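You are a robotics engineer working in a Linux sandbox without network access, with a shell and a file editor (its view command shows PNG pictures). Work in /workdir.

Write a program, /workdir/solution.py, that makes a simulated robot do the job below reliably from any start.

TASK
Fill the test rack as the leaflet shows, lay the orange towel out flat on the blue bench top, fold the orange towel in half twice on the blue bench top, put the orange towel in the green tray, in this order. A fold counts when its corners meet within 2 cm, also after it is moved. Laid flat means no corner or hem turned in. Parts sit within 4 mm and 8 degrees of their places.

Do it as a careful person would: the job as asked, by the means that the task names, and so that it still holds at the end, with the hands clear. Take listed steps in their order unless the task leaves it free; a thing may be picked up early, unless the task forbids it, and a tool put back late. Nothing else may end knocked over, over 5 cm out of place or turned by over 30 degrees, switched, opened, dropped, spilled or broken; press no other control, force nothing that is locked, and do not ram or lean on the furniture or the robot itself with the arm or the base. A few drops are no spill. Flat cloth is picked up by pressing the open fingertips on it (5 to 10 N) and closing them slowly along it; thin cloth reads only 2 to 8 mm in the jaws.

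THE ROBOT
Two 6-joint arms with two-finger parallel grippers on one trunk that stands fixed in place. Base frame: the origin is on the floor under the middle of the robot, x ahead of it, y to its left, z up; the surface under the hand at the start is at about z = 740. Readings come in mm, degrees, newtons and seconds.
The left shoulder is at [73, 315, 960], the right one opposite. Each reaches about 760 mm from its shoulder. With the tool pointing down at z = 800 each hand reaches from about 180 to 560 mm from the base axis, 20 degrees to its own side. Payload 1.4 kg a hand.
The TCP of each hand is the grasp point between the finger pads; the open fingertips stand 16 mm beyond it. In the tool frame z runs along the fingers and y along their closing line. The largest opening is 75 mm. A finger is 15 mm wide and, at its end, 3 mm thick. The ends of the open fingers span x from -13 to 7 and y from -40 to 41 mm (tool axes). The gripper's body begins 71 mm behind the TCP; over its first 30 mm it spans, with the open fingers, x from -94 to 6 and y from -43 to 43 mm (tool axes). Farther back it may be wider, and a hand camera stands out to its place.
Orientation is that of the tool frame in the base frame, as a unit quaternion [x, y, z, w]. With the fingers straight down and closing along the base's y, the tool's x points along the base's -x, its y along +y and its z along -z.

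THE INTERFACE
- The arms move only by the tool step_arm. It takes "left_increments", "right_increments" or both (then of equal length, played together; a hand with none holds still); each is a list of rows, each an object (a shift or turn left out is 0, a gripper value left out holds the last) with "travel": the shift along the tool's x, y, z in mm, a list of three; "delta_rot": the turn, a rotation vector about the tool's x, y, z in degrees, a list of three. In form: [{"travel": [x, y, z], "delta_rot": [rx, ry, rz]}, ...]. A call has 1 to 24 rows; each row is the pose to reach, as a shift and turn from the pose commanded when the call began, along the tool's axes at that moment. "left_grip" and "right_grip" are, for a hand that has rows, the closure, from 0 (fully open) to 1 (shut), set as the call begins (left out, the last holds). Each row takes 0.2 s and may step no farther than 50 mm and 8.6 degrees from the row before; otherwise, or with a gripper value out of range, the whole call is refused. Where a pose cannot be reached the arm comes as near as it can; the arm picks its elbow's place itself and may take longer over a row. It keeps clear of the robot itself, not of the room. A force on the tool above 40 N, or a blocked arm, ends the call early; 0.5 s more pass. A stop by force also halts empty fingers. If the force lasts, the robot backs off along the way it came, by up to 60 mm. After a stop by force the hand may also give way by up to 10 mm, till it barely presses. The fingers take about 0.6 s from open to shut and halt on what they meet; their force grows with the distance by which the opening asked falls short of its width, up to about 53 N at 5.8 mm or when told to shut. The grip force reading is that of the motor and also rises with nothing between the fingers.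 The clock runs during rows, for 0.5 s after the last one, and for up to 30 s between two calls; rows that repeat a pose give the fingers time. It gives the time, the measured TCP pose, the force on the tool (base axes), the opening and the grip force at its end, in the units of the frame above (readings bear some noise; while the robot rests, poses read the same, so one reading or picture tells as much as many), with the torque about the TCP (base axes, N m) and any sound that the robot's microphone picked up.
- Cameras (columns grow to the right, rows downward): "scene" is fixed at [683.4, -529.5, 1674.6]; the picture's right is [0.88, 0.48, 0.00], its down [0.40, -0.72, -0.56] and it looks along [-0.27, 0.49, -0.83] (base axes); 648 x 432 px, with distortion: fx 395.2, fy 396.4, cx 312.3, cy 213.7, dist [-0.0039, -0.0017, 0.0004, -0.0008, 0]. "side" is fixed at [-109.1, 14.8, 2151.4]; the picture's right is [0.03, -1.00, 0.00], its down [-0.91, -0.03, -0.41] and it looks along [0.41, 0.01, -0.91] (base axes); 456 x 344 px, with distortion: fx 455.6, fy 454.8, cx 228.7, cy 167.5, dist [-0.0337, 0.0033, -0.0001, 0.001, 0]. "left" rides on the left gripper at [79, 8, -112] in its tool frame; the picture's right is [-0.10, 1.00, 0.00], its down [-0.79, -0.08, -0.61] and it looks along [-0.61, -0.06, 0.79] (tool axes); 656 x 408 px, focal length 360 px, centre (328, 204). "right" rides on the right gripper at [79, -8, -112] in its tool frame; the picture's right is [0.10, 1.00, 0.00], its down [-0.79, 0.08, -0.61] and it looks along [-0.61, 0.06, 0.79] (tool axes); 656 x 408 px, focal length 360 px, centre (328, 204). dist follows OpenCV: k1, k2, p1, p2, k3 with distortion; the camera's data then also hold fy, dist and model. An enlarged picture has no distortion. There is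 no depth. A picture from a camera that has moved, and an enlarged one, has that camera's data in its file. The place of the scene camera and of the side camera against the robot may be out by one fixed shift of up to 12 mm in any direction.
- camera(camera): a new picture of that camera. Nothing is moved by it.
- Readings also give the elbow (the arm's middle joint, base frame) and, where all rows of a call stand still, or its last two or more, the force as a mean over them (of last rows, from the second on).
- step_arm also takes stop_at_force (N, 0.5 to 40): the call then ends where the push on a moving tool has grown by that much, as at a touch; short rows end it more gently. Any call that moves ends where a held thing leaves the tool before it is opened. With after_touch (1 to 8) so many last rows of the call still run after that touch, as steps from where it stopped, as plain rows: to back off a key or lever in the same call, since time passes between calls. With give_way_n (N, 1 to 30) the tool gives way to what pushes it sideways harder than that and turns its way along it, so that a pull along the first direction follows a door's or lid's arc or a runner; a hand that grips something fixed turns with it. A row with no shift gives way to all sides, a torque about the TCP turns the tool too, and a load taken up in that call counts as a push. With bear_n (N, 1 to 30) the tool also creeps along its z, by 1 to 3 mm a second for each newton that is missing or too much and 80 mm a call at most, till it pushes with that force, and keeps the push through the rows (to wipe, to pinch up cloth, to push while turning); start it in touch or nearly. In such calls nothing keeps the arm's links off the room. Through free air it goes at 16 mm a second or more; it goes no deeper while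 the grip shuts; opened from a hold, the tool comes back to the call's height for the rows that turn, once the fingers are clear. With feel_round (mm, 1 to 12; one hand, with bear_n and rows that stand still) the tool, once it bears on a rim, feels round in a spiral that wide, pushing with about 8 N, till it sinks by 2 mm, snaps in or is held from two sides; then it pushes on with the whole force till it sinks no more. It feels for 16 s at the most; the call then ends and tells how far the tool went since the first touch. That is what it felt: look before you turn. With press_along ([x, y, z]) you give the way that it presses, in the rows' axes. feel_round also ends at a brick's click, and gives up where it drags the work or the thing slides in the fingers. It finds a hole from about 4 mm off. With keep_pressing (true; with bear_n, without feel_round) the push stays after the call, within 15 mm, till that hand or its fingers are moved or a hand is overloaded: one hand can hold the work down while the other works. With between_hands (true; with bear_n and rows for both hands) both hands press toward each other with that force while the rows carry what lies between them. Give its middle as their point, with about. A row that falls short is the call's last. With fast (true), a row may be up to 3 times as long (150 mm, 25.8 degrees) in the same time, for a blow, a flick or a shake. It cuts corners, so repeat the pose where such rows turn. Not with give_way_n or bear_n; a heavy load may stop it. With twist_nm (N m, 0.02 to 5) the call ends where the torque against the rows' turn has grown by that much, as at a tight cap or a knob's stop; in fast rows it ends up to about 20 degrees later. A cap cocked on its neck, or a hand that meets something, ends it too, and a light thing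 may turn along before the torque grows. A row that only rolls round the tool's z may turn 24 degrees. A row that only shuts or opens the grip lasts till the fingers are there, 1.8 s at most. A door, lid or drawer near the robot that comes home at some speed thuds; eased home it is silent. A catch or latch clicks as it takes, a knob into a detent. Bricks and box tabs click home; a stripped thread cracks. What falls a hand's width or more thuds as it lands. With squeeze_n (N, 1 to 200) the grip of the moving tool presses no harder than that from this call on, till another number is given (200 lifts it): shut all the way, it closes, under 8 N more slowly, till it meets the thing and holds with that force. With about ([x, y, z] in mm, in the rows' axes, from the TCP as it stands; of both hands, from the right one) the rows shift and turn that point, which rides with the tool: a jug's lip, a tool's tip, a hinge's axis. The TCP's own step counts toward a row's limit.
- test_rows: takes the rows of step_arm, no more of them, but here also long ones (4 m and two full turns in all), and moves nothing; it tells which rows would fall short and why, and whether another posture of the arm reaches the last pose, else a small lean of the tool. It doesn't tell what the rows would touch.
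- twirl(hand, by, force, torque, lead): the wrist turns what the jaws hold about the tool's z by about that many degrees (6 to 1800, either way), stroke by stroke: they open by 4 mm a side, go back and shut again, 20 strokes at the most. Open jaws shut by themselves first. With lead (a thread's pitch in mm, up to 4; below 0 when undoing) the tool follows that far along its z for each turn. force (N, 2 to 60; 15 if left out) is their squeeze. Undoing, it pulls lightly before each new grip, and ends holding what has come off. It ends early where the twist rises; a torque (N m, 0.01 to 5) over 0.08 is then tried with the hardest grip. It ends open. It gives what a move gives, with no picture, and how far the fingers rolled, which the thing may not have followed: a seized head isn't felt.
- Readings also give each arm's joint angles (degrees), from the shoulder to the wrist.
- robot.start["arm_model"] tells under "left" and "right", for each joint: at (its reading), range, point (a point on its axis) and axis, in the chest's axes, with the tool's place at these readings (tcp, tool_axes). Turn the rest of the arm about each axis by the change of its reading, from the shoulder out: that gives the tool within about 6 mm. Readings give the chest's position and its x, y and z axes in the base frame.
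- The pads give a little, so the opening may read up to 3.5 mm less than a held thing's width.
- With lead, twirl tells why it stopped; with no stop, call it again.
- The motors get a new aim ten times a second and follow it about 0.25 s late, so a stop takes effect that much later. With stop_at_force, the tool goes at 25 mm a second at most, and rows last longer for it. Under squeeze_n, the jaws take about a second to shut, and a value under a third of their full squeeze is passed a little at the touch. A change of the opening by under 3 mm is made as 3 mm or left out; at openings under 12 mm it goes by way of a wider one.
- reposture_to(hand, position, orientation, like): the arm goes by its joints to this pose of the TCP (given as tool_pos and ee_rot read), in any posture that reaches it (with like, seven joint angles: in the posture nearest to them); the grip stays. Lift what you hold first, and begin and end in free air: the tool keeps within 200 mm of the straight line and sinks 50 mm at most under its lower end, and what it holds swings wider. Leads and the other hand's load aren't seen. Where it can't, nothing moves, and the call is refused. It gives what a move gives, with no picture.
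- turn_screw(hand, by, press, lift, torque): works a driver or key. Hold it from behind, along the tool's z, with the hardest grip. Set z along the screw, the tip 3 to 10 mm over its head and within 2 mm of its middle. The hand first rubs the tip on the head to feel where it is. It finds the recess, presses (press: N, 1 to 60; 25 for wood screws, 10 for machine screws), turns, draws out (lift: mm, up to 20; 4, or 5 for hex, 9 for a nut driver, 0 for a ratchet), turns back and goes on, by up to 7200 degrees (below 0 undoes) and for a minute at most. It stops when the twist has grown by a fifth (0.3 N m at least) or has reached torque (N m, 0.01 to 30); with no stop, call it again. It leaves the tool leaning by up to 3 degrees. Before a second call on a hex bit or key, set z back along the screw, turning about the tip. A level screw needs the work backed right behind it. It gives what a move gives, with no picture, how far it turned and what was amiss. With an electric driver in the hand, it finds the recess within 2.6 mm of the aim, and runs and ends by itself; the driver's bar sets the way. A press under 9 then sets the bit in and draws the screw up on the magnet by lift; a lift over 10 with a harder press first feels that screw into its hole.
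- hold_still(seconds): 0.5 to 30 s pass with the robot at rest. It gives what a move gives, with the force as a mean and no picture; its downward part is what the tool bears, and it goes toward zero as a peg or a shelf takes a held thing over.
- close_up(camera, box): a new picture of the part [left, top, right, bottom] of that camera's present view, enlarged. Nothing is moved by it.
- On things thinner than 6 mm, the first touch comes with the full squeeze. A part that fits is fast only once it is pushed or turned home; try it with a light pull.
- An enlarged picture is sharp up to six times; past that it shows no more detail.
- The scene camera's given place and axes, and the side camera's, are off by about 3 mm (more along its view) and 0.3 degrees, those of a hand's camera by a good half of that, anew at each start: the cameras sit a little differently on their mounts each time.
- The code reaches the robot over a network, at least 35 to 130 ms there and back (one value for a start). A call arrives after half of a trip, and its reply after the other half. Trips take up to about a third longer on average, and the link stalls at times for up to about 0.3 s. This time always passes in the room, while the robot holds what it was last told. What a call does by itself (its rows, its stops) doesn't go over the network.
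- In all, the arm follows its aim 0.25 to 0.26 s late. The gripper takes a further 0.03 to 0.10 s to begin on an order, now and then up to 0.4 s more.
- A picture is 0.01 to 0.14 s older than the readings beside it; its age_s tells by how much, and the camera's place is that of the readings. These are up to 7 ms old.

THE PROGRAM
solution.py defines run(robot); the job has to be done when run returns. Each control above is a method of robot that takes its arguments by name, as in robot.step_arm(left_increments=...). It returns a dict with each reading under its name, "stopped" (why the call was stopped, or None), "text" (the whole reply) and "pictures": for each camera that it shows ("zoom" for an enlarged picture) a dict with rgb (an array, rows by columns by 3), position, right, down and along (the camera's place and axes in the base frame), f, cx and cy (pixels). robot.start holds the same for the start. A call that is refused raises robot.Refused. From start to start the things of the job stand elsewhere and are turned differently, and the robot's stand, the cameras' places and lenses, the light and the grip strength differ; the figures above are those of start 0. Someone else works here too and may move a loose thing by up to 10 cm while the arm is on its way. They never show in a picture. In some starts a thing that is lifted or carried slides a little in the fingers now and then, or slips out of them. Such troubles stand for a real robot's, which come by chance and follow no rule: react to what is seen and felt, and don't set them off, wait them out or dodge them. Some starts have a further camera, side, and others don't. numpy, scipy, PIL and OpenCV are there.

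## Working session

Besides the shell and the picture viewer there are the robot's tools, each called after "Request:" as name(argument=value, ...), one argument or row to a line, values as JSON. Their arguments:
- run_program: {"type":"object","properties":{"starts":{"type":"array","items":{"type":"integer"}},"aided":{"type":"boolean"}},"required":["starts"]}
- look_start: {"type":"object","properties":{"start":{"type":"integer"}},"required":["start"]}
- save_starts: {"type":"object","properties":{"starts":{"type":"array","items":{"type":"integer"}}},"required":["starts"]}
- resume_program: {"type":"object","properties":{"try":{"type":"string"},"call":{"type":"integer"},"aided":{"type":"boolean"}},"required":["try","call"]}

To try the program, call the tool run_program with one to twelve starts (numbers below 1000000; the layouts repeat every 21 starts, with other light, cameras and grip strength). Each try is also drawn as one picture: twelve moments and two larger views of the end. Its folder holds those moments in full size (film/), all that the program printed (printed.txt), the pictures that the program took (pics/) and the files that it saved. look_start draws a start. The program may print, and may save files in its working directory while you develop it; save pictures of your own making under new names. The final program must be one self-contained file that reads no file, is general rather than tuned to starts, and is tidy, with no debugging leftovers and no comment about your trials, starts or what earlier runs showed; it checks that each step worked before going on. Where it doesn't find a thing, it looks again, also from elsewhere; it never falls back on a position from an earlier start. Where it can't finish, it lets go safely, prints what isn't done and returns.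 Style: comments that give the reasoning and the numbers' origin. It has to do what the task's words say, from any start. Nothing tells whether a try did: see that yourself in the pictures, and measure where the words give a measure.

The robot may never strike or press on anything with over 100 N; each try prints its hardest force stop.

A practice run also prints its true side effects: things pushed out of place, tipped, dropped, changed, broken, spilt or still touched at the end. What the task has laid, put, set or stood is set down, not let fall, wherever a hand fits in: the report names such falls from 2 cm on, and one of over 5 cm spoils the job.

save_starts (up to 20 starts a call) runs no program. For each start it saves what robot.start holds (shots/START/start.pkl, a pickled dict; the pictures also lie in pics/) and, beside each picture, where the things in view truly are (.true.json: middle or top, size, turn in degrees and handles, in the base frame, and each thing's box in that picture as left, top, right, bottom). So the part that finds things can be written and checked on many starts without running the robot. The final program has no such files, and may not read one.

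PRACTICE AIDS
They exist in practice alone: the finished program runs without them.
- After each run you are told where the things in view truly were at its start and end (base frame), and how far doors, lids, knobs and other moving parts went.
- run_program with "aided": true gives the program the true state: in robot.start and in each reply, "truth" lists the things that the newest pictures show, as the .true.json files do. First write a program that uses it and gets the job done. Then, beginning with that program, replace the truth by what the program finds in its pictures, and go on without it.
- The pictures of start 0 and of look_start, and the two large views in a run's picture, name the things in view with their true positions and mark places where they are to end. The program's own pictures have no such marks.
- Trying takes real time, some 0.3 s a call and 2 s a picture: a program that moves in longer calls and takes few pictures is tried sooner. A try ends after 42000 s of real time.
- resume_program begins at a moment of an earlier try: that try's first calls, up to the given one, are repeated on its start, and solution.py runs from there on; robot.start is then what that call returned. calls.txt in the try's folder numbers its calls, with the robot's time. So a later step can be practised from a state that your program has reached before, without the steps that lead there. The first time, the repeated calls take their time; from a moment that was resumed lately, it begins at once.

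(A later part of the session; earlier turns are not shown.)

```bash
cd /workdir; python3 - <<'E'
import pickle,json,numpy as np,glob,os
for i in range(20):
    s=pickle.load(open(f'shots/{i}/start.pkl','rb'))
    print('=====',i,{c:p['rgb'].shape[:2] for c,p in s['pictures'].items()}, s['left_tool_pos'], s['right_tool_pos'])
    for c in ('scene','side'):
        if c in s['pictures']: print('  ',c,s['pictures'][c]['position'],s['pictures'][c]['along'],s['pictures'][c]['f'],s['pictures'][c].get('dist'),s['pictures'][c].get('model'))
    seen={}
    for f in glob.glob(f'shots/{i}/pics/*.true.json'):
        for t in json.load(open(f))['things']:
            seen[(t['name'],tuple(t.get('centre',t.get('top'))))]=t
    for k in sorted(seen):
        t=seen[k]
        print('    ',k,t.get('size'),t.get('yaw'),t.get('lies_open',''))
E
```

```text
===== 0 {'scene': (432, 648), 'right': (408, 656), 'left': (408, 656), 'side': (344, 456)} [209.8, 516.3, 970.1] [268.5, -41.0, 973.1]
   scene [ 683.4 -529.5 1674.6] [-0.2708  0.493  -0.8268] 395.2 [-0.0039 -0.0017  0.0004 -0.0008  0.    ] radial
   side [-109.1   14.8 2151.4] [ 0.405   0.0115 -0.9142] 455.6 [-0.0337  0.0033 -0.0001  0.001   0.    ] radial
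     ('acidity test bottle', (392.0, 314.0, 776.0)) [25.0, 25.0, 72.0] -128.0 
     ('ammonia test bottle', (397.0, 372.0, 776.0)) [25.0, 25.0, 72.0] 100.0 
     ('blue bench top', (615.0, -10.0, 740.0)) [1280.0, 700.0] -90.0 
     ('green tray', (530.0, -350.0, 744.0)) [238.0, 188.0] -90.0 
     ('nitrite test bottle', (321.0, 422.0, 776.0)) [25.0, 25.0, 72.0] -164.0 
     ('orange towel', (586.0, 337.0, 762.0)) None None 0.29
     ('sample cup', (360.0, 111.0, 765.0)) [34.0, 34.0, 50.0] 174.0 
     ('sample vial', (285.0, 208.0, 770.0)) [21.0, 21.0, 60.0] -103.0 
     ('sample vial', (426.0, 520.0, 770.0)) [21.0, 21.0, 60.0] -171.0 
     ('sample vial', (501.0, 118.0, 770.0)) [21.0, 21.0, 60.0] 124.0 
     ('test rack', (345.0, -330.0, 754.0)) [186.0, 86.0, 28.0] -90.0 
===== 1 {'scene': (432, 648), 'right': (408, 656), 'left': (408, 656), 'side': (344, 456)} [220.4, 508.9, 970.2] [262.9, -68.1, 972.9]
   scene [ 184.   494.7 1731.8] [ 0.3756 -0.3753 -0.8474] 455.4 [-0.0039 -0.0017  0.0004 -0.0008  0.    ] radial
   side [ 841.7 -464.3 1711.9] [-0.2986  0.4428 -0.8455] 324.8 [-0.0337  0.0033 -0.0001  0.001   0.    ] radial
     ('acidity test bottle', (476.0, 260.0, 776.0)) [25.0, 25.0, 72.0] 53.0 
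     ('ammonia test bottle', (444.0, 504.0, 776.0)) [25.0, 25.0, 72.0] -142.0 
     ('blue bench top', (715.0, -10.0, 740.0)) [1280.0, 700.0] -90.0 
     ('green tray', (630.0, -350.0, 744.0)) [238.0, 188.0] -90.0 
     ('nitrite test bottle', (482.0, 328.0, 776.0)) [25.0, 25.0, 72.0] -44.0 
     ('orange towel', (693.0, 331.0, 762.0)) None None 0.28
     ('sample cup', (548.0, 113.0, 765.0)) [34.0, 34.0, 50.0] -94.0 
     ('sample vial', (396.0, 260.0, 770.0)) [21.0, 21.0, 60.0] -59.0 
     ('sample vial', (406.0, 388.0, 770.0)) [21.0, 21.0, 60.0] -119.0 
     ('sample vial', (426.0, 136.0, 770.0)) [21.0, 21.0, 60.0] 92.0 
     ('test rack', (445.0, -330.0, 754.0)) [186.0, 86.0, 28.0] -90.0 
===== 2 {'scene': (432, 648), 'right': (408, 656), 'left': (408, 656), 'side': (344, 456)} [157.1, 535.4, 970.3] [269.6, 8.6, 973.6]
   scene [ 912.4   26.6 1720. ] [-0.5119  0.1536 -0.8452] 476.2 [-0.0039 -0.0017  0.0004 -0.0008  0.    ] radial
   side [-195.7 1200.  1576. ] [ 0.4498 -0.6815 -0.5773] 455.6 [-0.0337  0.0033 -0.0001  0.001   0.    ] radial
     ('acidity test bottle', (346.0, 180.0, 776.0)) [25.0, 25.0, 72.0] 147.0 
     ('ammonia test bottle', (334.0, 466.0, 776.0)) [25.0, 25.0, 72.0] -174.0 
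     ('blue bench top', (565.0, 140.0, 740.0)) [1280.0, 700.0] -90.0 
     ('green tray', (480.0, -200.0, 744.0)) [238.0, 188.0] -90.0 
     ('nitrite test bottle', (279.0, 426.0, 776.0)) [25.0, 25.0, 72.0] 30.0 
     ('orange towel', (499.0, 417.0, 762.0)) None None 0.28
     ('sample cup', (356.0, 570.0, 765.0)) [34.0, 34.0, 50.0] 17.0 
     ('sample vial', (256.0, 543.0, 770.0)) [21.0, 21.0, 60.0] -137.0 
     ('sample vial', (295.0, 317.0, 770.0)) [21.0, 21.0, 60.0] 164.0 
     ('sample vial', (322.0, 677.0, 770.0)) [21.0, 21.0, 60.0] 18.0 
     ('test rack', (295.0, -180.0, 754.0)) [186.0, 86.0, 28.0] -90.0 
     ('towel tray', (480.0, -200.0, 755.0)) [250.0, 200.0, 30.0] -90.0 
===== 3 {'scene': (432, 648), 'right': (408, 656), 'left': (408, 656), 'side': (344, 456)} [313.3, 395.9, 1025.0] [270.2, -0.8, 974.3]
   scene [ 921.2   35.3 1704.5] [-0.5407  0.0605 -0.839 ] 481.9 [-0.0039 -0.0017  0.0004 -0.0008  0.    ] radial
   side [-456.4  994.7 2137.7] [ 0.4869 -0.469  -0.7369] 455.6 [-0.0337  0.0033 -0.0001  0.001   0.    ] radial
     ('acidity test bottle', (320.0, 118.0, 776.0)) [25.0, 25.0, 72.0] 98.0 
     ('ammonia test bottle', (368.0, 273.0, 776.0)) [25.0, 25.0, 72.0] -117.0 
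     ('blue bench top', (565.0, 40.0, 740.0)) [1280.0, 700.0] -90.0 
     ('green tray', (480.0, -300.0, 744.0)) [238.0, 188.0] -90.0 
     ('nitrite test bottle', (246.0, 306.0, 776.0)) [25.0, 25.0, 72.0] 120.0 
     ('orange towel', (521.0, 330.0, 762.0)) None None 0.28
     ('sample cup', (266.0, 545.0, 765.0)) [34.0, 34.0, 50.0] -128.0 
     ('sample vial', (250.0, 183.0, 770.0)) [21.0, 21.0, 60.0] 18.0 
     ('sample vial', (312.0, 366.0, 770.0)) [21.0, 21.0, 60.0] -126.0 
     ('sample vial', (360.0, 526.0, 770.0)) [21.0, 21.0, 60.0] 39.0 
     ('test rack', (295.0, -280.0, 754.0)) [186.0, 86.0, 28.0] -90.0 
     ('towel tray', (480.0, -300.0, 755.0)) [250.0, 200.0, 30.0] -90.0 
===== 4 {'scene': (432, 648), 'right': (408, 656), 'left': (408, 656), 'side': (344, 456)} [200.0, 524.7, 970.6] [270.5, -6.8, 973.3]
   scene [ 986.6 -299.5 1649.4] [-0.4976  0.3535 -0.7921] 511.5 [-0.0039 -0.0017  0.0004 -0.0008  0.    ] radial
   side [ 283.2 -715.5 1454. ] [ 0.2089  0.7276 -0.6535] 312.4 [-0.0337  0.0033 -0.0001  0.001   0.    ] radial
     ('acidity test bottle', (462.0, 262.0, 776.0)) [25.0, 25.0, 72.0] -80.0 
     ('ammonia test bottle', (367.0, 101.0, 776.0)) [25.0, 25.0, 72.0] 87.0 
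     ('blue bench top', (665.0, 40.0, 740.0)) [1280.0, 700.0] -90.0 
     ('green tray', (580.0, -300.0, 744.0)) [238.0, 188.0] -90.0 
     ('nitrite test bottle', (472.0, 547.0, 776.0)) [25.0, 25.0, 72.0] 40.0 
     ('orange towel', (604.0, 316.0, 761.0)) None None 0.29
     ('sample cup', (347.0, 365.0, 765.0)) [34.0, 34.0, 50.0] -15.0 
     ('sample vial', (391.0, 532.0, 770.0)) [21.0, 21.0, 60.0] -61.0 
     ('sample vial', (420.0, 462.0, 770.0)) [21.0, 21.0, 60.0] 144.0 
     ('sample vial', (423.0, 201.0, 770.0)) [21.0, 21.0, 60.0] -64.0 
     ('test rack', (395.0, -280.0, 754.0)) [186.0, 86.0, 28.0] -90.0 
===== 5 {'scene': (432, 648), 'right': (408, 656), 'left': (408, 656), 'side': (344, 456)} [211.1, 515.1, 969.3] [267.2, -35.0, 973.1]
   scene [ 951.1 -352.4 1611.1] [-0.5371  0.3696 -0.7582] 463.3 [-0.0039 -0.0017  0.0004 -0.0008  0.    ] radial
   side [ 107.9  145.5 1849.6] [ 0.2719 -0.0535 -0.9608] 337.3 [-0.0337  0.0033 -0.0001  0.001   0.    ] radial
     ('acidity test bottle', (274.0, 206.0, 776.0)) [25.0, 25.0, 72.0] 4.0 
     ('ammonia test bottle', (393.0, 420.0, 776.0)) [25.0, 25.0, 72.0] 23.0 
     ('blue bench top', (615.0, -10.0, 740.0)) [1280.0, 700.0] -90.0 
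     ('green tray', (530.0, -350.0, 744.0)) [238.0, 188.0] -90.0 
     ('nitrite test bottle', (326.0, 398.0, 776.0)) [25.0, 25.0, 72.0] -82.0 
     ('orange towel', (486.0, 238.0, 761.0)) None None 0.31
     ('sample cup', (391.0, 123.0, 765.0)) [34.0, 34.0, 50.0] -116.0 
     ('sample vial', (358.0, 500.0, 770.0)) [21.0, 21.0, 60.0] -143.0 
     ('sample vial', (388.0, 197.0, 770.0)) [21.0, 21.0, 60.0] -143.0 
     ('sample vial', (452.0, 145.0, 770.0)) [21.0, 21.0, 60.0] 159.0 
     ('test rack', (345.0, -330.0, 754.0)) [186.0, 86.0, 28.0] -90.0 
===== 6 {'scene': (432, 648), 'right': (408, 656), 'left': (408, 656), 'side': (344, 456)} [329.0, 280.0, 999.6] [264.7, -55.1, 973.0]
   scene [ 937.6  838.6 1777.3] [-0.3865 -0.5761 -0.7202] 588.6 [-0.0039 -0.0017  0.0004 -0.0008  0.    ] radial
   side [ 340.9 -707.  1547.4] [ 0.2093  0.6464 -0.7338] 302.7 [-0.0337  0.0033 -0.0001  0.001   0.    ] radial
     ('acidity test bottle', (410.0, 327.0, 776.0)) [25.0, 25.0, 72.0] 109.0 
     ('ammonia test bottle', (402.0, 397.0, 776.0)) [25.0, 25.0, 72.0] -60.0 
     ('blue bench top', (665.0, -10.0, 740.0)) [1280.0, 700.0] -90.0 
     ('green tray', (580.0, -350.0, 744.0)) [238.0, 188.0] -90.0 
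     ('nitrite test bottle', (338.0, 399.0, 776.0)) [25.0, 25.0, 72.0] -30.0 
     ('orange towel', (581.0, 256.0, 763.0)) None None 0.28
     ('sample cup', (478.0, 155.0, 765.0)) [34.0, 34.0, 50.0] -84.0 
     ('sample vial', (343.0, 250.0, 770.0)) [21.0, 21.0, 60.0] -100.0 
     ('sample vial', (481.0, 228.0, 770.0)) [21.0, 21.0, 60.0] -80.0 
     ('sample vial', (552.0, 453.0, 770.0)) [21.0, 21.0, 60.0] 163.0 
     ('test rack', (395.0, -330.0, 754.0)) [186.0, 86.0, 28.0] -90.0 
===== 7 {'scene': (432, 648), 'right': (408, 656), 'left': (408, 656), 'side': (344, 456)} [314.4, 242.1, 972.3] [269.7, -1.7, 973.6]
   scene [ 159.7 1133.4 1746.2] [ 0.2238 -0.7137 -0.6637] 587.5 [-0.0039 -0.0017  0.0004 -0.0008  0.    ] radial
   side [ 657.1 -657.8 1532.5] [-0.1698  0.6613 -0.7307] 307.9 [-0.0337  0.0033 -0.0001  0.001   0.    ] radial
     ('acidity test bottle', (392.0, 423.0, 776.0)) [25.0, 25.0, 72.0] -3.0 
     ('ammonia test bottle', (473.0, 205.0, 776.0)) [25.0, 25.0, 72.0] -54.0 
     ('blue bench top', (665.0, 40.0, 740.0)) [1280.0, 700.0] -90.0 
     ('green tray', (580.0, -300.0, 744.0)) [238.0, 188.0] -90.0 
     ('nitrite test bottle', (386.0, 126.0, 776.0)) [25.0, 25.0, 72.0] -167.0 
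     ('orange towel', (573.0, 321.0, 762.0)) None None 0.3
     ('sample cup', (355.0, 370.0, 765.0)) [34.0, 34.0, 50.0] 155.0 
     ('sample vial', (344.0, 184.0, 770.0)) [21.0, 21.0, 60.0] -156.0 
     ('sample vial', (523.0, 502.0, 770.0)) [21.0, 21.0, 60.0] 45.0 
     ('sample vial', (558.0, 615.0, 770.0)) [21.0, 21.0, 60.0] -9.0 
     ('test rack', (395.0, -280.0, 754.0)) [186.0, 86.0, 28.0] -90.0 
===== 8 {'scene': (432, 648), 'right': (408, 656), 'left': (408, 656), 'side': (344, 456)} [211.9, 513.0, 970.8] [269.6, -26.5, 972.7]
   scene [ 458.3  806.7 1560.3] [ 0.0054 -0.7051 -0.709 ] 476.3 [-0.0039 -0.0017  0.0004 -0.0008  0.    ] radial
   side [ 222.  -728.6 1473.9] [ 0.2908  0.7101 -0.6413] 331.4 [-0.0337  0.0033 -0.0001  0.001   0.    ] radial
     ('acidity test bottle', (499.0, 165.0, 776.0)) [25.0, 25.0, 72.0] -43.0 
     ('ammonia test bottle', (425.0, 250.0, 776.0)) [25.0, 25.0, 72.0] 99.0 
     ('blue bench top', (665.0, 40.0, 740.0)) [1280.0, 700.0] -90.0 
     ('green tray', (580.0, -300.0, 744.0)) [238.0, 188.0] -90.0 
     ('nitrite test bottle', (464.0, 405.0, 776.0)) [25.0, 25.0, 72.0] -126.0 
     ('orange towel', (647.0, 346.0, 761.0)) None None 0.28
     ('sample cup', (438.0, 125.0, 765.0)) [34.0, 34.0, 50.0] 31.0 
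     ('sample vial', (349.0, 227.0, 770.0)) [21.0, 21.0, 60.0] -14.0 
     ('sample vial', (388.0, 361.0, 770.0)) [21.0, 21.0, 60.0] -110.0 
     ('sample vial', (479.0, 270.0, 770.0)) [21.0, 21.0, 60.0] -167.0 
     ('test rack', (395.0, -280.0, 754.0)) [186.0, 86.0, 28.0] -90.0 
===== 9 {'scene': (432, 648), 'right': (408, 656), 'left': (408, 656), 'side': (344, 456)} [332.7, 353.3, 972.1] [270.0, 7.6, 973.5]
   scene [ 629.3  771.4 1633.2] [-0.2579 -0.5621 -0.7858] 447.8 [-0.0039 -0.0017  0.0004 -0.0008  0.    ] radial
   side [ 266.8  327.3 1885.7] [ 0.1866 -0.1223 -0.9748] 281.5 [-0.0337  0.0033 -0.0001  0.001   0.    ] radial
     ('acidity test bottle', (422.0, 537.0, 776.0)) [25.0, 25.0, 72.0] -66.0 
     ('ammonia test bottle', (505.0, 534.0, 776.0)) [25.0, 25.0, 72.0] -121.0 
     ('blue bench top', (665.0, 40.0, 740.0)) [1280.0, 700.0] -90.0 
     ('green tray', (580.0, -300.0, 744.0)) [238.0, 188.0] -90.0 
     ('nitrite test bottle', (523.0, 188.0, 776.0)) [25.0, 25.0, 72.0] -74.0 
     ('orange towel', (598.0, 319.0, 761.0)) None None 0.28
     ('sample cup', (385.0, 285.0, 765.0)) [34.0, 34.0, 50.0] 109.0 
     ('sample vial', (348.0, 148.0, 770.0)) [21.0, 21.0, 60.0] 41.0 
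     ('sample vial', (350.0, 457.0, 770.0)) [21.0, 21.0, 60.0] -60.0 
     ('sample vial', (451.0, 277.0, 770.0)) [21.0, 21.0, 60.0] -173.0 
     ('test rack', (395.0, -280.0, 754.0)) [186.0, 86.0, 28.0] -90.0 
===== 10 {'scene': (432, 648), 'right': (408, 656), 'left': (408, 656), 'side': (344, 456)} [262.3, 294.6, 1005.0] [269.5, 26.0, 974.4]
   scene [ -36.3  812.6 1408.6] [ 0.402  -0.6582 -0.6365] 553.9 [-0.0039 -0.0017  0.0004 -0.0008  0.    ] radial
   side [-427.  -782.7 1585.4] [ 0.5781  0.6219 -0.5282] 455.6 [-0.0337  0.0033 -0.0001  0.001   0.    ] radial
     ('acidity test bottle', (225.0, 126.0, 776.0)) [25.0, 25.0, 72.0] -117.0 
     ('ammonia test bottle', (340.0, 409.0, 776.0)) [25.0, 25.0, 72.0] -32.0 
     ('blue bench top', (565.0, 40.0, 740.0)) [1280.0, 700.0] -90.0 
     ('green tray', (480.0, -300.0, 744.0)) [238.0, 188.0] -90.0 
     ('nitrite test bottle', (441.0, 515.0, 776.0)) [25.0, 25.0, 72.0] 59.0 
     ('orange towel', (511.0, 342.0, 761.0)) None None 0.29
     ('sample cup', (351.0, 296.0, 765.0)) [34.0, 34.0, 50.0] 107.0 
     ('sample vial', (253.0, 317.0, 770.0)) [21.0, 21.0, 60.0] 8.0 
     ('sample vial', (259.0, 460.0, 770.0)) [21.0, 21.0, 60.0] 159.0 
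     ('sample vial', (461.0, 207.0, 770.0)) [21.0, 21.0, 60.0] 161.0 
     ('test rack', (295.0, -280.0, 754.0)) [186.0, 86.0, 28.0] -90.0 
     ('towel tray', (480.0, -300.0, 755.0)) [250.0, 200.0, 30.0] -90.0 
===== 11 {'scene': (432, 648), 'right': (408, 656), 'left': (408, 656), 'side': (344, 456)} [200.0, 516.1, 1008.0] [268.3, -42.1, 973.3]
   scene [ 210.8  620.4 1744.7] [ 0.2768 -0.3912 -0.8777] 348.9 [-0.0039 -0.0017  0.0004 -0.0008  0.    ] radial
   side [ 768.9  804.8 1517.1] [-0.4329 -0.6093 -0.6643] 377.2 [-0.0337  0.0033 -0.0001  0.001   0.    ] radial
     ('acidity test bottle', (374.0, 316.0, 776.0)) [25.0, 25.0, 72.0] 13.0 
     ('ammonia test bottle', (458.0, 459.0, 776.0)) [25.0, 25.0, 72.0] -105.0 
     ('blue bench top', (615.0, -10.0, 740.0)) [1280.0, 700.0] -90.0 
     ('green tray', (530.0, -350.0, 744.0)) [238.0, 188.0] -90.0 
     ('nitrite test bottle', (405.0, 507.0, 776.0)) [25.0, 25.0, 72.0] -1.0 
     ('orange towel', (582.0, 343.0, 762.0)) None None 0.29
     ('sample cup', (451.0, 156.0, 765.0)) [34.0, 34.0, 50.0] -17.0 
     ('sample vial', (318.0, 105.0, 770.0)) [21.0, 21.0, 60.0] -90.0 
     ('sample vial', (373.0, 114.0, 770.0)) [21.0, 21.0, 60.0] 168.0 
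     ('sample vial', (412.0, 453.0, 770.0)) [21.0, 21.0, 60.0] -168.0 
     ('test rack', (345.0, -330.0, 754.0)) [186.0, 86.0, 28.0] -90.0 
===== 12 {'scene': (432, 648), 'right': (408, 656), 'left': (408, 656), 'side': (344, 456)} [198.9, 526.5, 1014.0] [270.2, -11.2, 973.1]
   scene [ 571.3 -726.4 1541.3] [-0.0663  0.7015 -0.7096] 410.4 [-0.0039 -0.0017  0.0004 -0.0008  0.    ] radial
   side [  104.7 -1272.   2002.7] [ 0.2083  0.7288 -0.6523] 455.6 [-0.0337  0.0033 -0.0001  0.001   0.    ] radial
     ('acidity test bottle', (566.0, 479.0, 776.0)) [25.0, 25.0, 72.0] 95.0 
     ('ammonia test bottle', (399.0, 174.0, 776.0)) [25.0, 25.0, 72.0] 38.0 
     ('blue bench top', (665.0, 40.0, 740.0)) [1280.0, 700.0] -90.0 
     ('green tray', (580.0, -300.0, 744.0)) [238.0, 188.0] -90.0 
     ('nitrite test bottle', (462.0, 390.0, 776.0)) [25.0, 25.0, 72.0] 133.0 
     ('orange towel', (604.0, 329.0, 763.0)) None None 0.27
     ('sample cup', (368.0, 332.0, 765.0)) [34.0, 34.0, 50.0] 14.0 
     ('sample vial', (382.0, 255.0, 770.0)) [21.0, 21.0, 60.0] 153.0 
     ('sample vial', (401.0, 448.0, 770.0)) [21.0, 21.0, 60.0] -33.0 
     ('sample vial', (422.0, 112.0, 770.0)) [21.0, 21.0, 60.0] 82.0 
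     ('test rack', (395.0, -280.0, 754.0)) [186.0, 86.0, 28.0] -90.0 
===== 13 {'scene': (432, 648), 'right': (408, 656), 'left': (408, 656), 'side': (344, 456)} [85.5, 638.4, 971.7] [269.5, 17.5, 973.2]
   scene [-289.6 -789.  2150.8] [ 0.3616  0.5656 -0.7412] 594.9 [-0.0039 -0.0017  0.0004 -0.0008  0.    ] radial
   side [ 880.3 -151.4 1607.2] [-0.5156  0.3313 -0.7902] 348.2 [-0.0337  0.0033 -0.0001  0.001   0.    ] radial
     ('acidity test bottle', (400.0, 319.0, 776.0)) [25.0, 25.0, 72.0] -92.0 
     ('ammonia test bottle', (263.0, 638.0, 776.0)) [25.0, 25.0, 72.0] 92.0 
     ('blue bench top', (515.0, 190.0, 740.0)) [1280.0, 700.0] -90.0 
     ('green tray', (430.0, -150.0, 744.0)) [238.0, 188.0] -90.0 
     ('nitrite test bottle', (266.0, 244.0, 776.0)) [25.0, 25.0, 72.0] 164.0 
     ('orange towel', (446.0, 458.0, 762.0)) None None 0.27
     ('sample cup', (279.0, 416.0, 765.0)) [34.0, 34.0, 50.0] -15.0 
     ('sample vial', (194.0, 238.0, 770.0)) [21.0, 21.0, 60.0] 86.0 
     ('sample vial', (218.0, 647.0, 770.0)) [21.0, 21.0, 60.0] 97.0 
     ('sample vial', (317.0, 596.0, 770.0)) [21.0, 21.0, 60.0] 66.0 
     ('test rack', (245.0, -130.0, 754.0)) [186.0, 86.0, 28.0] -90.0 
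     ('towel tray', (430.0, -150.0, 755.0)) [250.0, 200.0, 30.0] -90.0 
===== 14 {'scene': (432, 648), 'right': (408, 656), 'left': (408, 656), 'side': (344, 456)} [182.4, 525.3, 969.9] [269.0, -14.2, 974.4]
   scene [ 887.6 -820.4 1710. ] [-0.3267  0.6722 -0.6643] 594.9 [-0.0039 -0.0017  0.0004 -0.0008  0.    ] radial
   side [-394.8 -810.9 2123.7] [ 0.4777  0.518  -0.7096] 455.6 [-0.0337  0.0033 -0.0001  0.001   0.    ] radial
     ('acidity test bottle', (353.0, 457.0, 776.0)) [25.0, 25.0, 72.0] 111.0 
     ('ammonia test bottle', (464.0, 219.0, 776.0)) [25.0, 25.0, 72.0] 105.0 
     ('blue bench top', (615.0, 90.0, 740.0)) [1280.0, 700.0] -90.0 
     ('green tray', (530.0, -250.0, 744.0)) [238.0, 188.0] -90.0 
     ('nitrite test bottle', (329.0, 140.0, 776.0)) [25.0, 25.0, 72.0] -63.0 
     ('orange towel', (586.0, 375.0, 762.0)) None None 0.27
     ('sample cup', (334.0, 255.0, 765.0)) [34.0, 34.0, 50.0] 17.0 
     ('sample vial', (387.0, 553.0, 770.0)) [21.0, 21.0, 60.0] -111.0 
     ('sample vial', (423.0, 321.0, 770.0)) [21.0, 21.0, 60.0] 82.0 
     ('sample vial', (449.0, 605.0, 770.0)) [21.0, 21.0, 60.0] -144.0 
     ('test rack', (345.0, -230.0, 754.0)) [186.0, 86.0, 28.0] -90.0 
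     ('towel tray', (530.0, -250.0, 755.0)) [250.0, 200.0, 30.0] -90.0 
===== 15 {'scene': (432, 648), 'right': (408, 656), 'left': (408, 656), 'side': (344, 456)} [273.1, 283.7, 1018.5] [270.4, 10.1, 974.0]
   scene [ 555.9  869.7 1512.2] [-0.1797 -0.6982 -0.693 ] 438.8 [-0.0039 -0.0017  0.0004 -0.0008  0.    ] radial
   side [ 388.5 -835.  1252.9] [ 0.0156  0.8772 -0.4799] 335.5 [-0.0337  0.0033 -0.0001  0.001   0.    ] radial
     ('acidity test bottle', (340.0, 272.0, 776.0)) [25.0, 25.0, 72.0] 50.0 
     ('ammonia test bottle', (279.0, 594.0, 776.0)) [25.0, 25.0, 72.0] 131.0 
     ('blue bench top', (565.0, 40.0, 740.0)) [1280.0, 700.0] -90.0 
     ('green tray', (480.0, -300.0, 744.0)) [238.0, 188.0] -90.0 
     ('nitrite test bottle', (334.0, 125.0, 776.0)) [25.0, 25.0, 72.0] -17.0 
     ('orange towel', (501.0, 398.0, 760.0)) None None 0.3
     ('sample cup', (333.0, 210.0, 765.0)) [34.0, 34.0, 50.0] -168.0 
     ('sample vial', (269.0, 452.0, 770.0)) [21.0, 21.0, 60.0] -9.0 
     ('sample vial', (285.0, 493.0, 770.0)) [21.0, 21.0, 60.0] 62.0 
     ('sample vial', (314.0, 338.0, 770.0)) [21.0, 21.0, 60.0] -66.0 
     ('test rack', (295.0, -280.0, 754.0)) [186.0, 86.0, 28.0] -90.0 
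     ('towel tray', (480.0, -300.0, 755.0)) [250.0, 200.0, 30.0] -90.0 
===== 16 {'scene': (432, 648), 'right': (408, 656), 'left': (408, 656), 'side': (344, 456)} [320.9, 403.6, 972.3] [269.5, 6.4, 973.6]
   scene [ 805.8 1082.9 1759.5] [-0.3877 -0.6424 -0.6611] 594.9 [-0.0039 -0.0017  0.0004 -0.0008  0.    ] radial
   side [-154.9 1455.3 1937.7] [ 0.3038 -0.7294 -0.6129] 455.6 [-0.0337  0.0033 -0.0001  0.001   0.    ] radial
     ('acidity test bottle', (298.0, 208.0, 776.0)) [25.0, 25.0, 72.0] -50.0 
     ('ammonia test bottle', (365.0, 426.0, 776.0)) [25.0, 25.0, 72.0] -80.0 
     ('blue bench top', (565.0, 40.0, 740.0)) [1280.0, 700.0] -90.0 
     ('green tray', (480.0, -300.0, 744.0)) [238.0, 188.0] -90.0 
     ('nitrite test bottle', (294.0, 582.0, 776.0)) [25.0, 25.0, 72.0] -147.0 
     ('orange towel', (517.0, 315.0, 761.0)) None None 0.28
     ('sample cup', (262.0, 305.0, 765.0)) [34.0, 34.0, 50.0] -43.0 
     ('sample vial', (258.0, 400.0, 770.0)) [21.0, 21.0, 60.0] 90.0 
     ('sample vial', (296.0, 142.0, 770.0)) [21.0, 21.0, 60.0] 97.0 
     ('sample vial', (311.0, 481.0, 770.0)) [21.0, 21.0, 60.0] -57.0 
     ('test rack', (295.0, -280.0, 754.0)) [186.0, 86.0, 28.0] -90.0 
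     ('towel tray', (480.0, -300.0, 755.0)) [250.0, 200.0, 30.0] -90.0 
===== 17 {'scene': (432, 648), 'right': (408, 656), 'left': (408, 656), 'side': (344, 456)} [339.9, 332.5, 971.6] [267.3, -45.7, 1004.3]
   scene [ 806.4 -524.3 1636.1] [-0.3696  0.5057 -0.7796] 426.8 [-0.0039 -0.0017  0.0004 -0.0008  0.    ] radial
   side [-223.5  974.2 2186.9] [ 0.3846 -0.5052 -0.7725] 455.6 [-0.0337  0.0033 -0.0001  0.001   0.    ] radial
     ('acidity test bottle', (520.0, 427.0, 776.0)) [25.0, 25.0, 72.0] -41.0 
     ('ammonia test bottle', (396.0, 317.0, 776.0)) [25.0, 25.0, 72.0] -81.0 
     ('blue bench top', (615.0, -10.0, 740.0)) [1280.0, 700.0] -90.0 
     ('green tray', (530.0, -350.0, 744.0)) [238.0, 188.0] -90.0 
     ('nitrite test bottle', (435.0, 438.0, 776.0)) [25.0, 25.0, 72.0] -155.0 
     ('orange towel', (568.0, 289.0, 762.0)) None None 0.28
     ('sample cup', (378.0, 125.0, 765.0)) [34.0, 34.0, 50.0] 15.0 
     ('sample vial', (289.0, 486.0, 770.0)) [21.0, 21.0, 60.0] 70.0 
     ('sample vial', (306.0, 429.0, 770.0)) [21.0, 21.0, 60.0] 145.0 
     ('sample vial', (363.0, 187.0, 770.0)) [21.0, 21.0, 60.0] 166.0 
     ('test rack', (345.0, -330.0, 754.0)) [186.0, 86.0, 28.0] -90.0 
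===== 18 {'scene': (432, 648), 'right': (408, 656), 'left': (408, 656), 'side': (344, 456)} [158.0, 537.8, 971.7] [270.1, 11.6, 973.8]
   scene [ 206.7  682.8 1718.1] [ 0.2441 -0.4325 -0.8679] 361.6 [-0.0039 -0.0017  0.0004 -0.0008  0.    ] radial
   side [-259.  -514.6 1883.1] [ 0.5218  0.4427 -0.7292] 455.6 [-0.0337  0.0033 -0.0001  0.001   0.    ] radial
     ('acidity test bottle', (408.0, 515.0, 776.0)) [25.0, 25.0, 72.0] 158.0 
     ('ammonia test bottle', (314.0, 493.0, 776.0)) [25.0, 25.0, 72.0] 141.0 
     ('blue bench top', (615.0, 90.0, 740.0)) [1280.0, 700.0] -90.0 
     ('green tray', (530.0, -250.0, 744.0)) [238.0, 188.0] -90.0 
     ('nitrite test bottle', (450.0, 612.0, 776.0)) [25.0, 25.0, 72.0] -42.0 
     ('orange towel', (567.0, 361.0, 760.0)) None None 0.31
     ('sample cup', (303.0, 329.0, 765.0)) [34.0, 34.0, 50.0] -88.0 
     ('sample vial', (326.0, 124.0, 770.0)) [21.0, 21.0, 60.0] -47.0 
     ('sample vial', (379.0, 457.0, 770.0)) [21.0, 21.0, 60.0] -139.0 
     ('sample vial', (406.0, 271.0, 770.0)) [21.0, 21.0, 60.0] 151.0 
     ('test rack', (345.0, -230.0, 754.0)) [186.0, 86.0, 28.0] -90.0 
     ('towel tray', (530.0, -250.0, 755.0)) [250.0, 200.0, 30.0] -90.0 
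===== 19 {'scene': (432, 648), 'right': (408, 656), 'left': (408, 656), 'side': (344, 456)} [194.8, 519.0, 971.0] [269.0, -1.3, 973.3]
   scene [ 366.5  845.4 1492.7] [ 0.0718 -0.7362 -0.6729] 452.0 [-0.0039 -0.0017  0.0004 -0.0008  0.    ] radial
   side [ 303.  1450.6 1931.1] [ 0.1623 -0.7674 -0.6203] 455.6 [-0.0337  0.0033 -0.0001  0.001   0.    ] radial
     ('acidity test bottle', (490.0, 496.0, 776.0)) [25.0, 25.0, 72.0] -177.0 
     ('ammonia test bottle', (471.0, 264.0, 776.0)) [25.0, 25.0, 72.0] 117.0 
     ('blue bench top', (665.0, 40.0, 740.0)) [1280.0, 700.0] -90.0 
     ('green tray', (580.0, -300.0, 744.0)) [238.0, 188.0] -90.0 
     ('nitrite test bottle', (371.0, 365.0, 776.0)) [25.0, 25.0, 72.0] 150.0 
     ('orange towel', (639.0, 321.0, 760.0)) None None 0.3
     ('sample cup', (328.0, 184.0, 765.0)) [34.0, 34.0, 50.0] -134.0 
     ('sample vial', (351.0, 121.0, 770.0)) [21.0, 21.0, 60.0] 71.0 
     ('sample vial', (392.0, 472.0, 770.0)) [21.0, 21.0, 60.0] -17.0 
     ('sample vial', (424.0, 349.0, 770.0)) [21.0, 21.0, 60.0] -2.0 
     ('test rack', (395.0, -280.0, 754.0)) [186.0, 86.0, 28.0] -90.0 
```

Request:
save_starts(
  starts=[20,21,22,23,24,25,26,27,28,29,30,31,32,33,34,35,36,37,38,39],
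)

```text
shots/20: start.pkl, pics/000_scene.true.json, pics/000_right.true.json, pics/000_left.true.json, pics/000_side.true.json
shots/21: start.pkl, pics/000_scene.true.json, pics/000_right.true.json, pics/000_left.true.json, pics/000_side.true.json
shots/22: start.pkl, pics/000_scene.true.json, pics/000_right.true.json, pics/000_left.true.json, pics/000_side.true.json
shots/23: start.pkl, pics/000_scene.true.json, pics/000_right.true.json, pics/000_left.true.json, pics/000_side.true.json
shots/24: start.pkl, pics/000_scene.true.json, pics/000_right.true.json, pics/000_left.true.json, pics/000_side.true.json
shots/25: start.pkl, pics/000_scene.true.json, pics/000_right.true.json, pics/000_left.true.json, pics/000_side.true.json
shots/26: start.pkl, pics/000_scene.true.json, pics/000_right.true.json, pics/000_left.true.json, pics/000_side.true.json
shots/27: start.pkl, pics/000_scene.true.json, pics/000_right.true.json, pics/000_left.true.json, pics/000_side.true.json
shots/28: start.pkl, pics/000_scene.true.json, pics/000_right.true.json, pics/000_left.true.json, pics/000_side.true.json
shots/29: start.pkl, pics/000_scene.true.json, pics/000_right.true.json, pics/000_left.true.json, pics/000_side.true.json
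shots/30: start.pkl, pics/000_scene.true.json, pics/000_right.true.json, pics/000_left.true.json, pics/000_side.true.json
shots/31: start.pkl, pics/000_scene.true.json, pics/000_right.true.json, pics/000_left.true.json, pics/000_side.true.json
shots/32: start.pkl, pics/000_scene.true.json, pics/000_right.true.json, pics/000_left.true.json, pics/000_side.true.json
shots/33: start.pkl, pics/000_scene.true.json, pics/000_right.true.json, pics/000_left.true.json, pics/000_side.true.json
shots/34: start.pkl, pics/000_scene.true.json, pics/000_right.true.json, pics/000_left.true.json, pics/000_side.true.json
shots/35: start.pkl, pics/000_scene.true.json, pics/000_right.true.json, pics/000_left.true.json, pics/000_side.true.json
shots/36: start.pkl, pics/000_scene.true.json, pics/000_right.true.json, pics/000_left.true.json, pics/000_side.true.json
shots/37: start.pkl, pics/000_scene.true.json, pics/000_right.true.json, pics/000_left.true.json, pics/000_side.true.json
shots/38: start.pkl, pics/000_scene.true.json, pics/000_right.true.json, pics/000_left.true.json, pics/000_side.true.json
shots/39: start.pkl, pics/000_scene.true.json, pics/000_right.true.json, pics/000_left.true.json, pics/000_side.true.json
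```

```bash
cd /workdir; mkdir -p v tools; cat > tools/mont.py <<'E'
import sys,cv2,numpy as np
def mont(files,out,cols=3,w=648,labels=None):
    ims=[]
    for i,f in enumerate(files):
        im=cv2.imread(f) if isinstance(f,str) else f
        if im is None: im=np.zeros((100,150,3),np.uint8)
        h=int(im.shape[0]*w/im.shape[1]); im=cv2.resize(im,(w,h),interpolation=cv2.INTER_AREA if w<im.shape[1] else cv2.INTER_CUBIC)
        lab=labels[i] if labels else ('/'.join(f.split('/')[-3:]) if isinstance(f,str) else str(i))
        cv2.putText(im,lab,(4,14),0,0.45,(0,0,0),3);cv2.putText(im,lab,(4,14),0,0.45,(0,255,255),1)
        ims.append(im)
    H=max(i.shape[0] for i in ims)
    rows=(len(ims)+cols-1)//cols
    M=np.zeros((rows*H,cols*w,3),np.uint8)
    for k,im in enumerate(ims):
        r,c=divmod(k,cols); M[r*H:r*H+im.shape[0],c*w:(c+1)*w]=im
    cv2.imwrite(out,M)
if __name__=='__main__':
    mont(sys.argv[4:],sys.argv[1],int(sys.argv[2]),int(sys.argv[3]))
E
python3 tools/mont.py v/a.png 3 648 shots/{1,2,3,4,5,6,7,8,9}/pics/000_scene.png; python3 tools/mont.py v/b.png 3 648 shots/{10,11,12,13,14,15,16,17,18}/pics/000_scene.png
```

```text
(no output)
```

View /workdir/v/a.png

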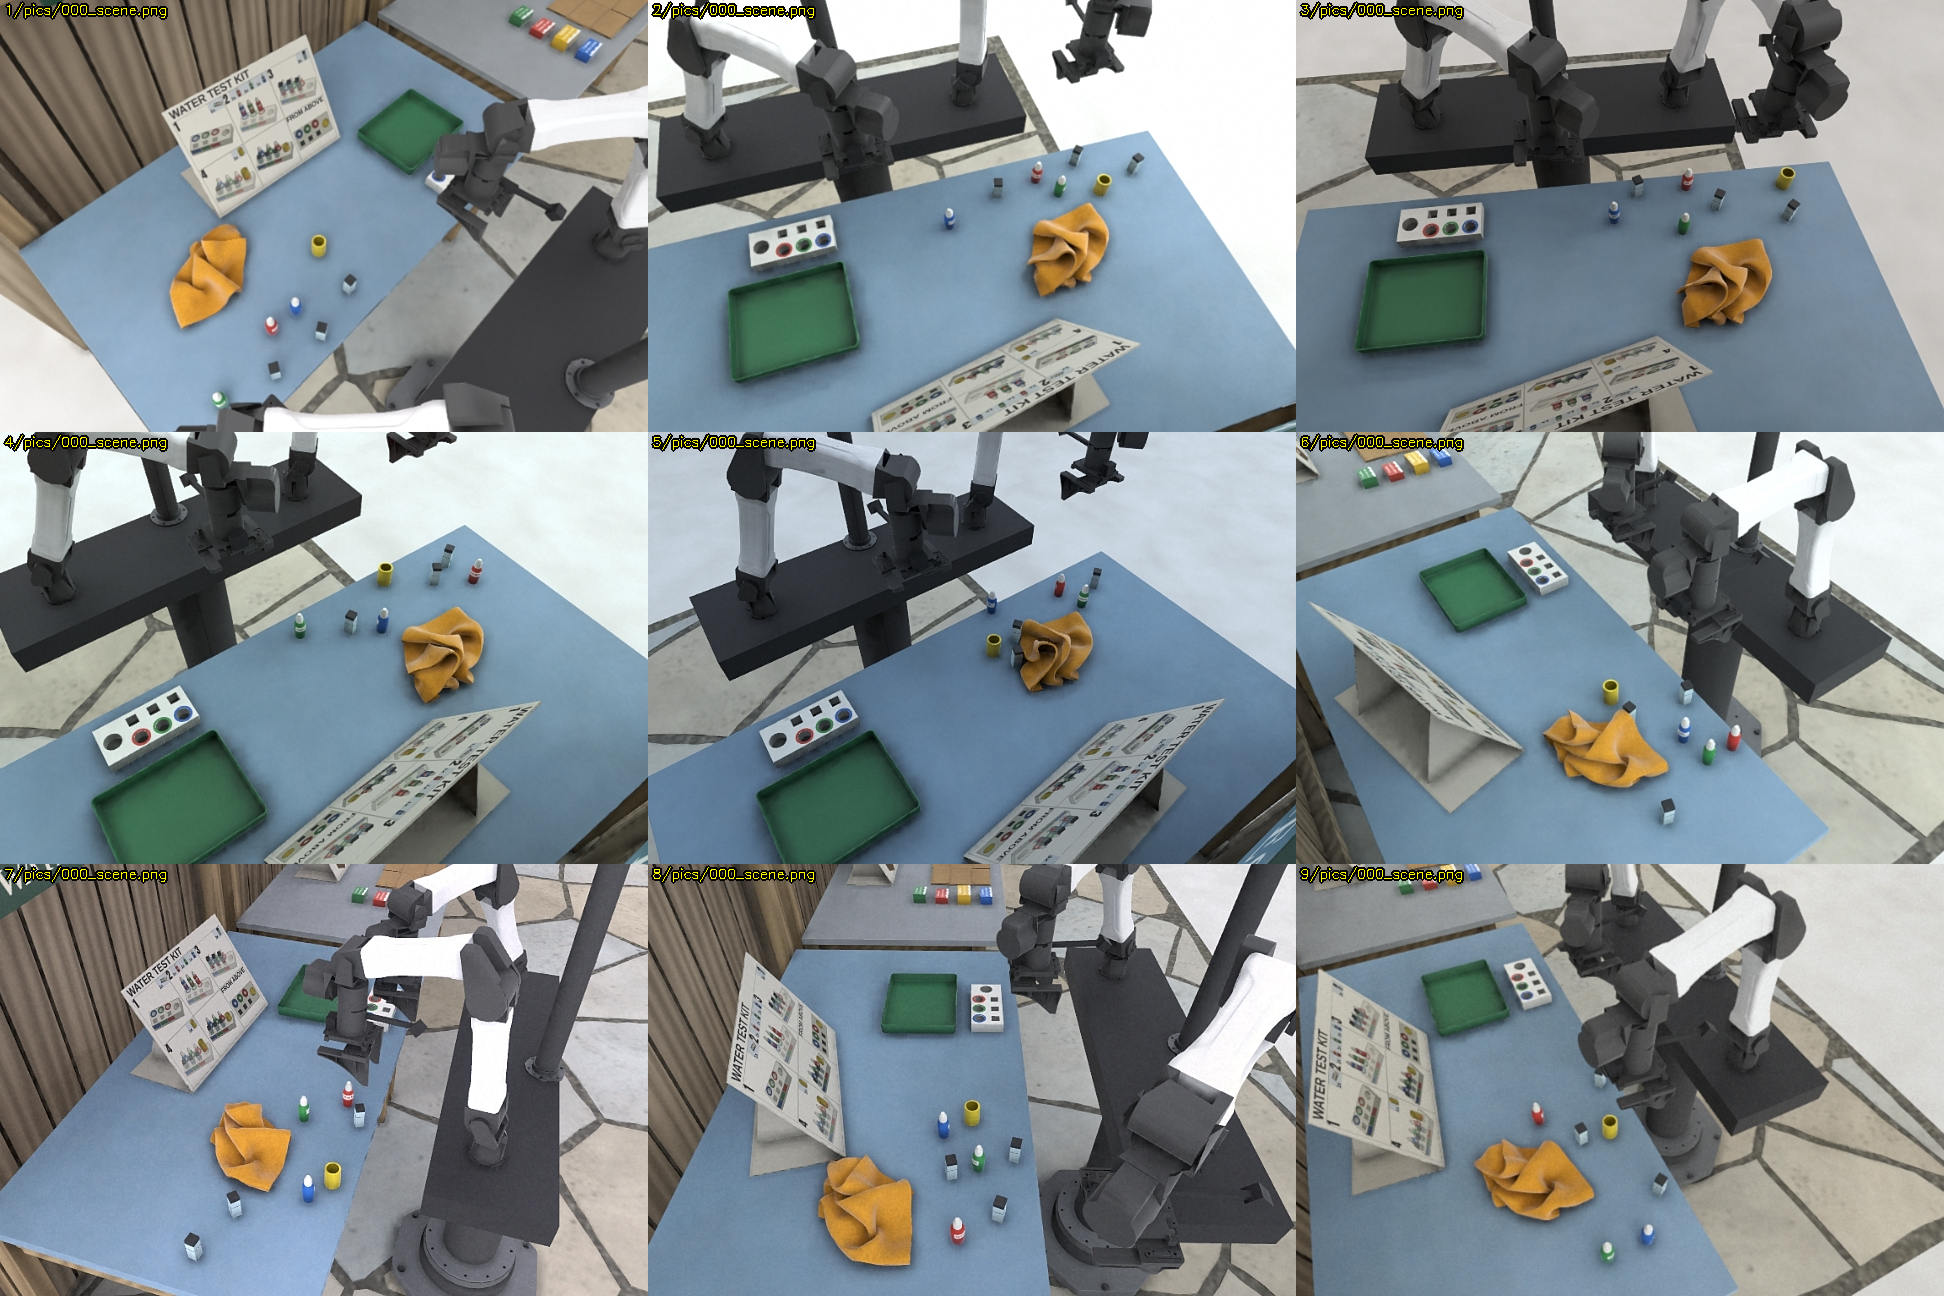

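View /workdir/v/b.png

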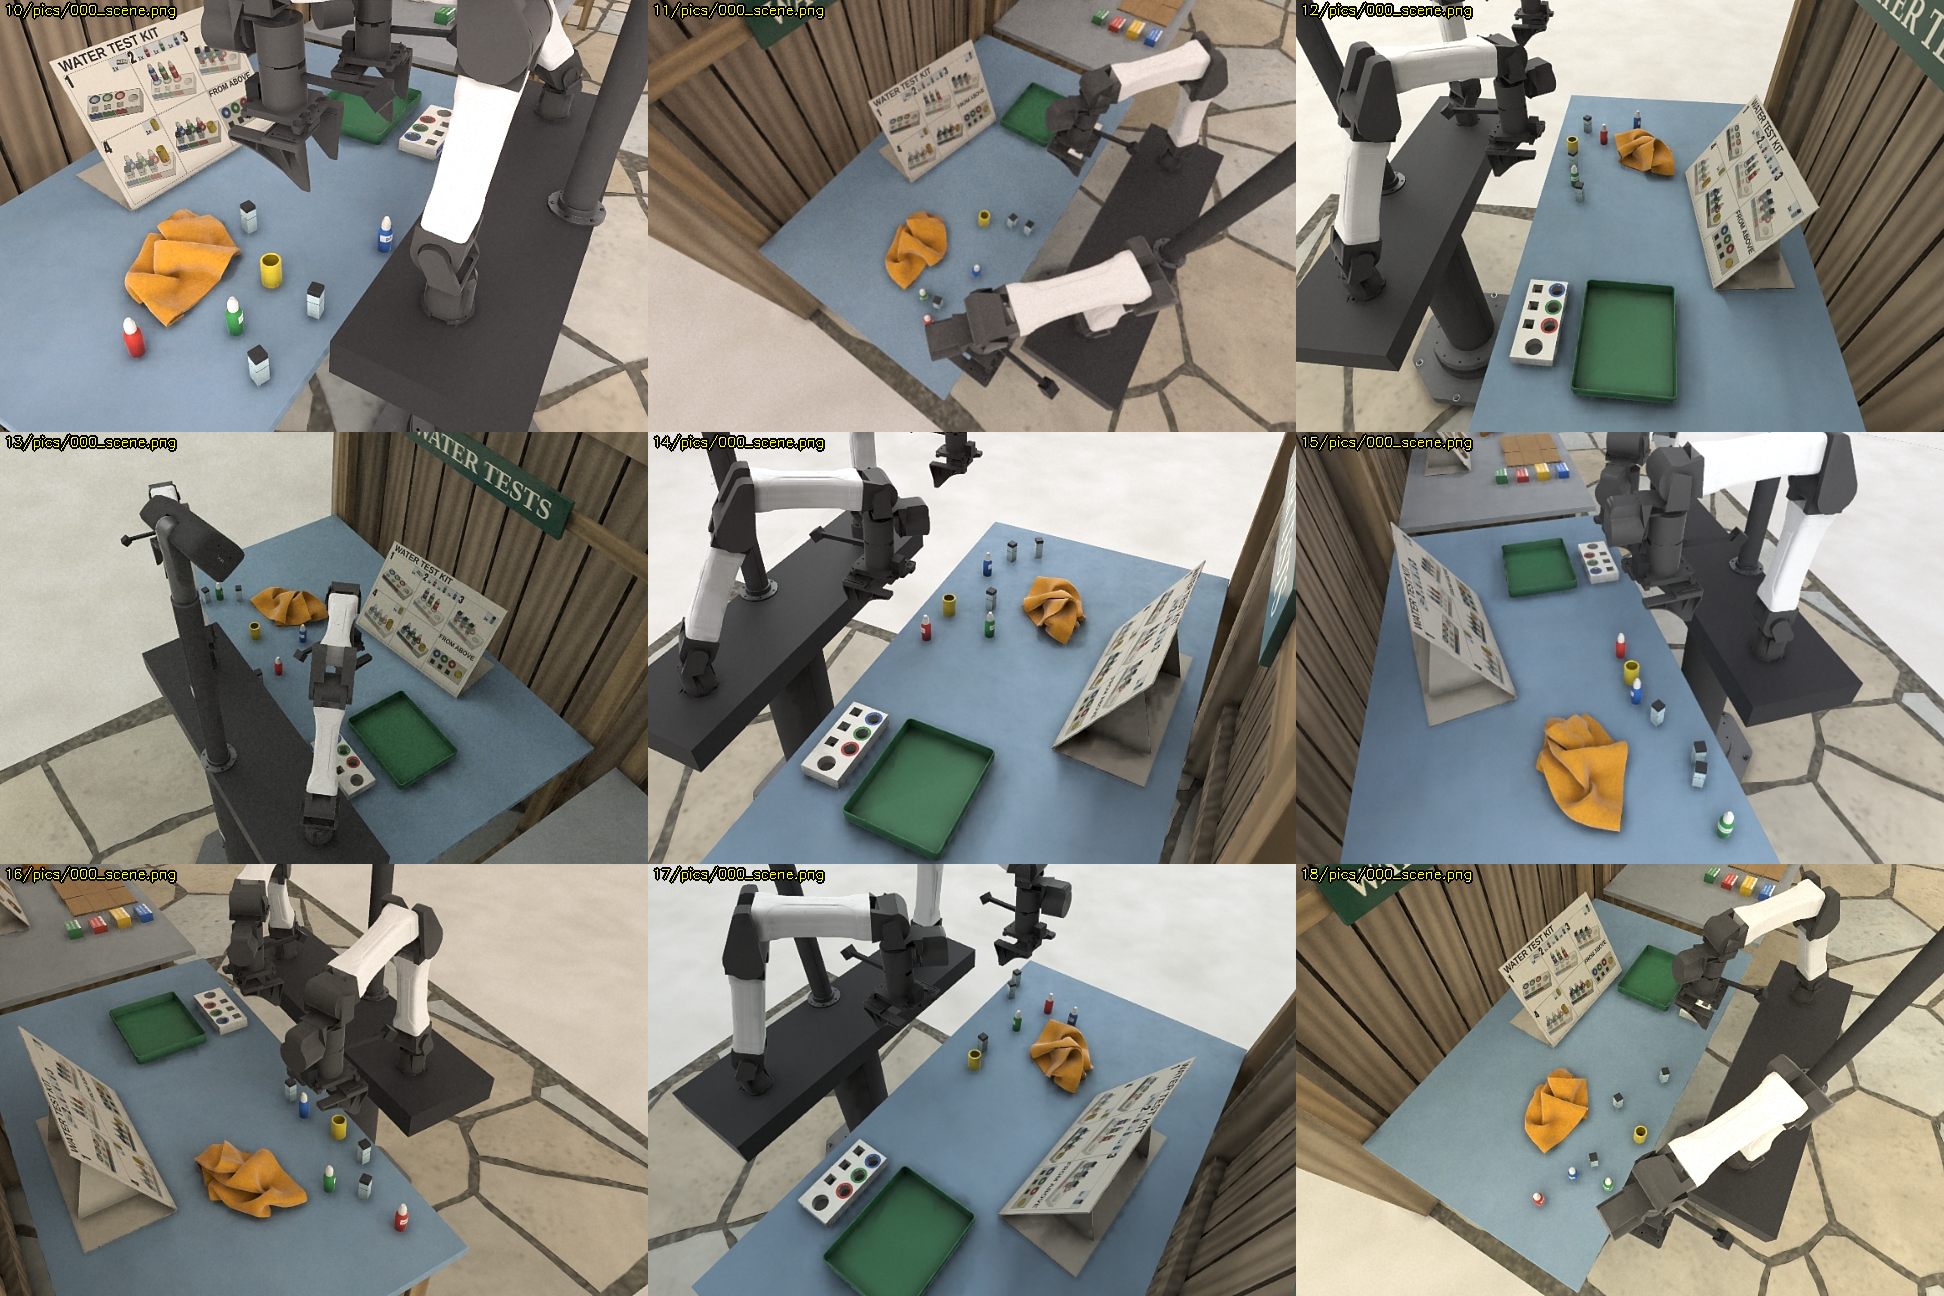

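```bash
cd /workdir; cat > solution.py <<'E'
import numpy as np, time
def run(robot):
    s=robot.start
    print([k for k in s])
    print(s.get('truth'))
    r=robot.close_up(camera='side',box=[185,22,325,122])
    print(r['text']); print({k:v for k,v in r['pictures']['zoom'].items() if k!='rgb'}, r['pictures']['zoom']['rgb'].shape)
    r=robot.close_up(camera='side',box=[185,35,260,85])
    r=robot.close_up(camera='side',box=[245,28,320,80])
    r=robot.close_up(camera='side',box=[190,75,265,122])
    r=robot.close_up(camera='side',box=[248,70,323,120])
    r=robot.close_up(camera='scene',box=[180,270,290,370])
    r=robot.close_up(camera='scene',box=[300,95,460,225])
    r=robot.close_up(camera='right',box=[0,10,200,160])
    r=robot.camera(camera='right')
    print(r['text'])
    r=robot.step_arm(right_increments=[{'travel':[0,0,10*i],'delta_rot':[0,0,0]} for i in range(1,6)])
    print(r['text']); print(r.keys(), r['pictures'].keys())
    r=robot.hold_still(seconds=1.0)
    print(r['text'])
    r=robot.test_rows(right_increments=[{'travel':[-50*i,0,130],'delta_rot':[0,0,0]} for i in range(1,12)])
    print(r['text']); print(r)
E
```

```text
(no output)
```

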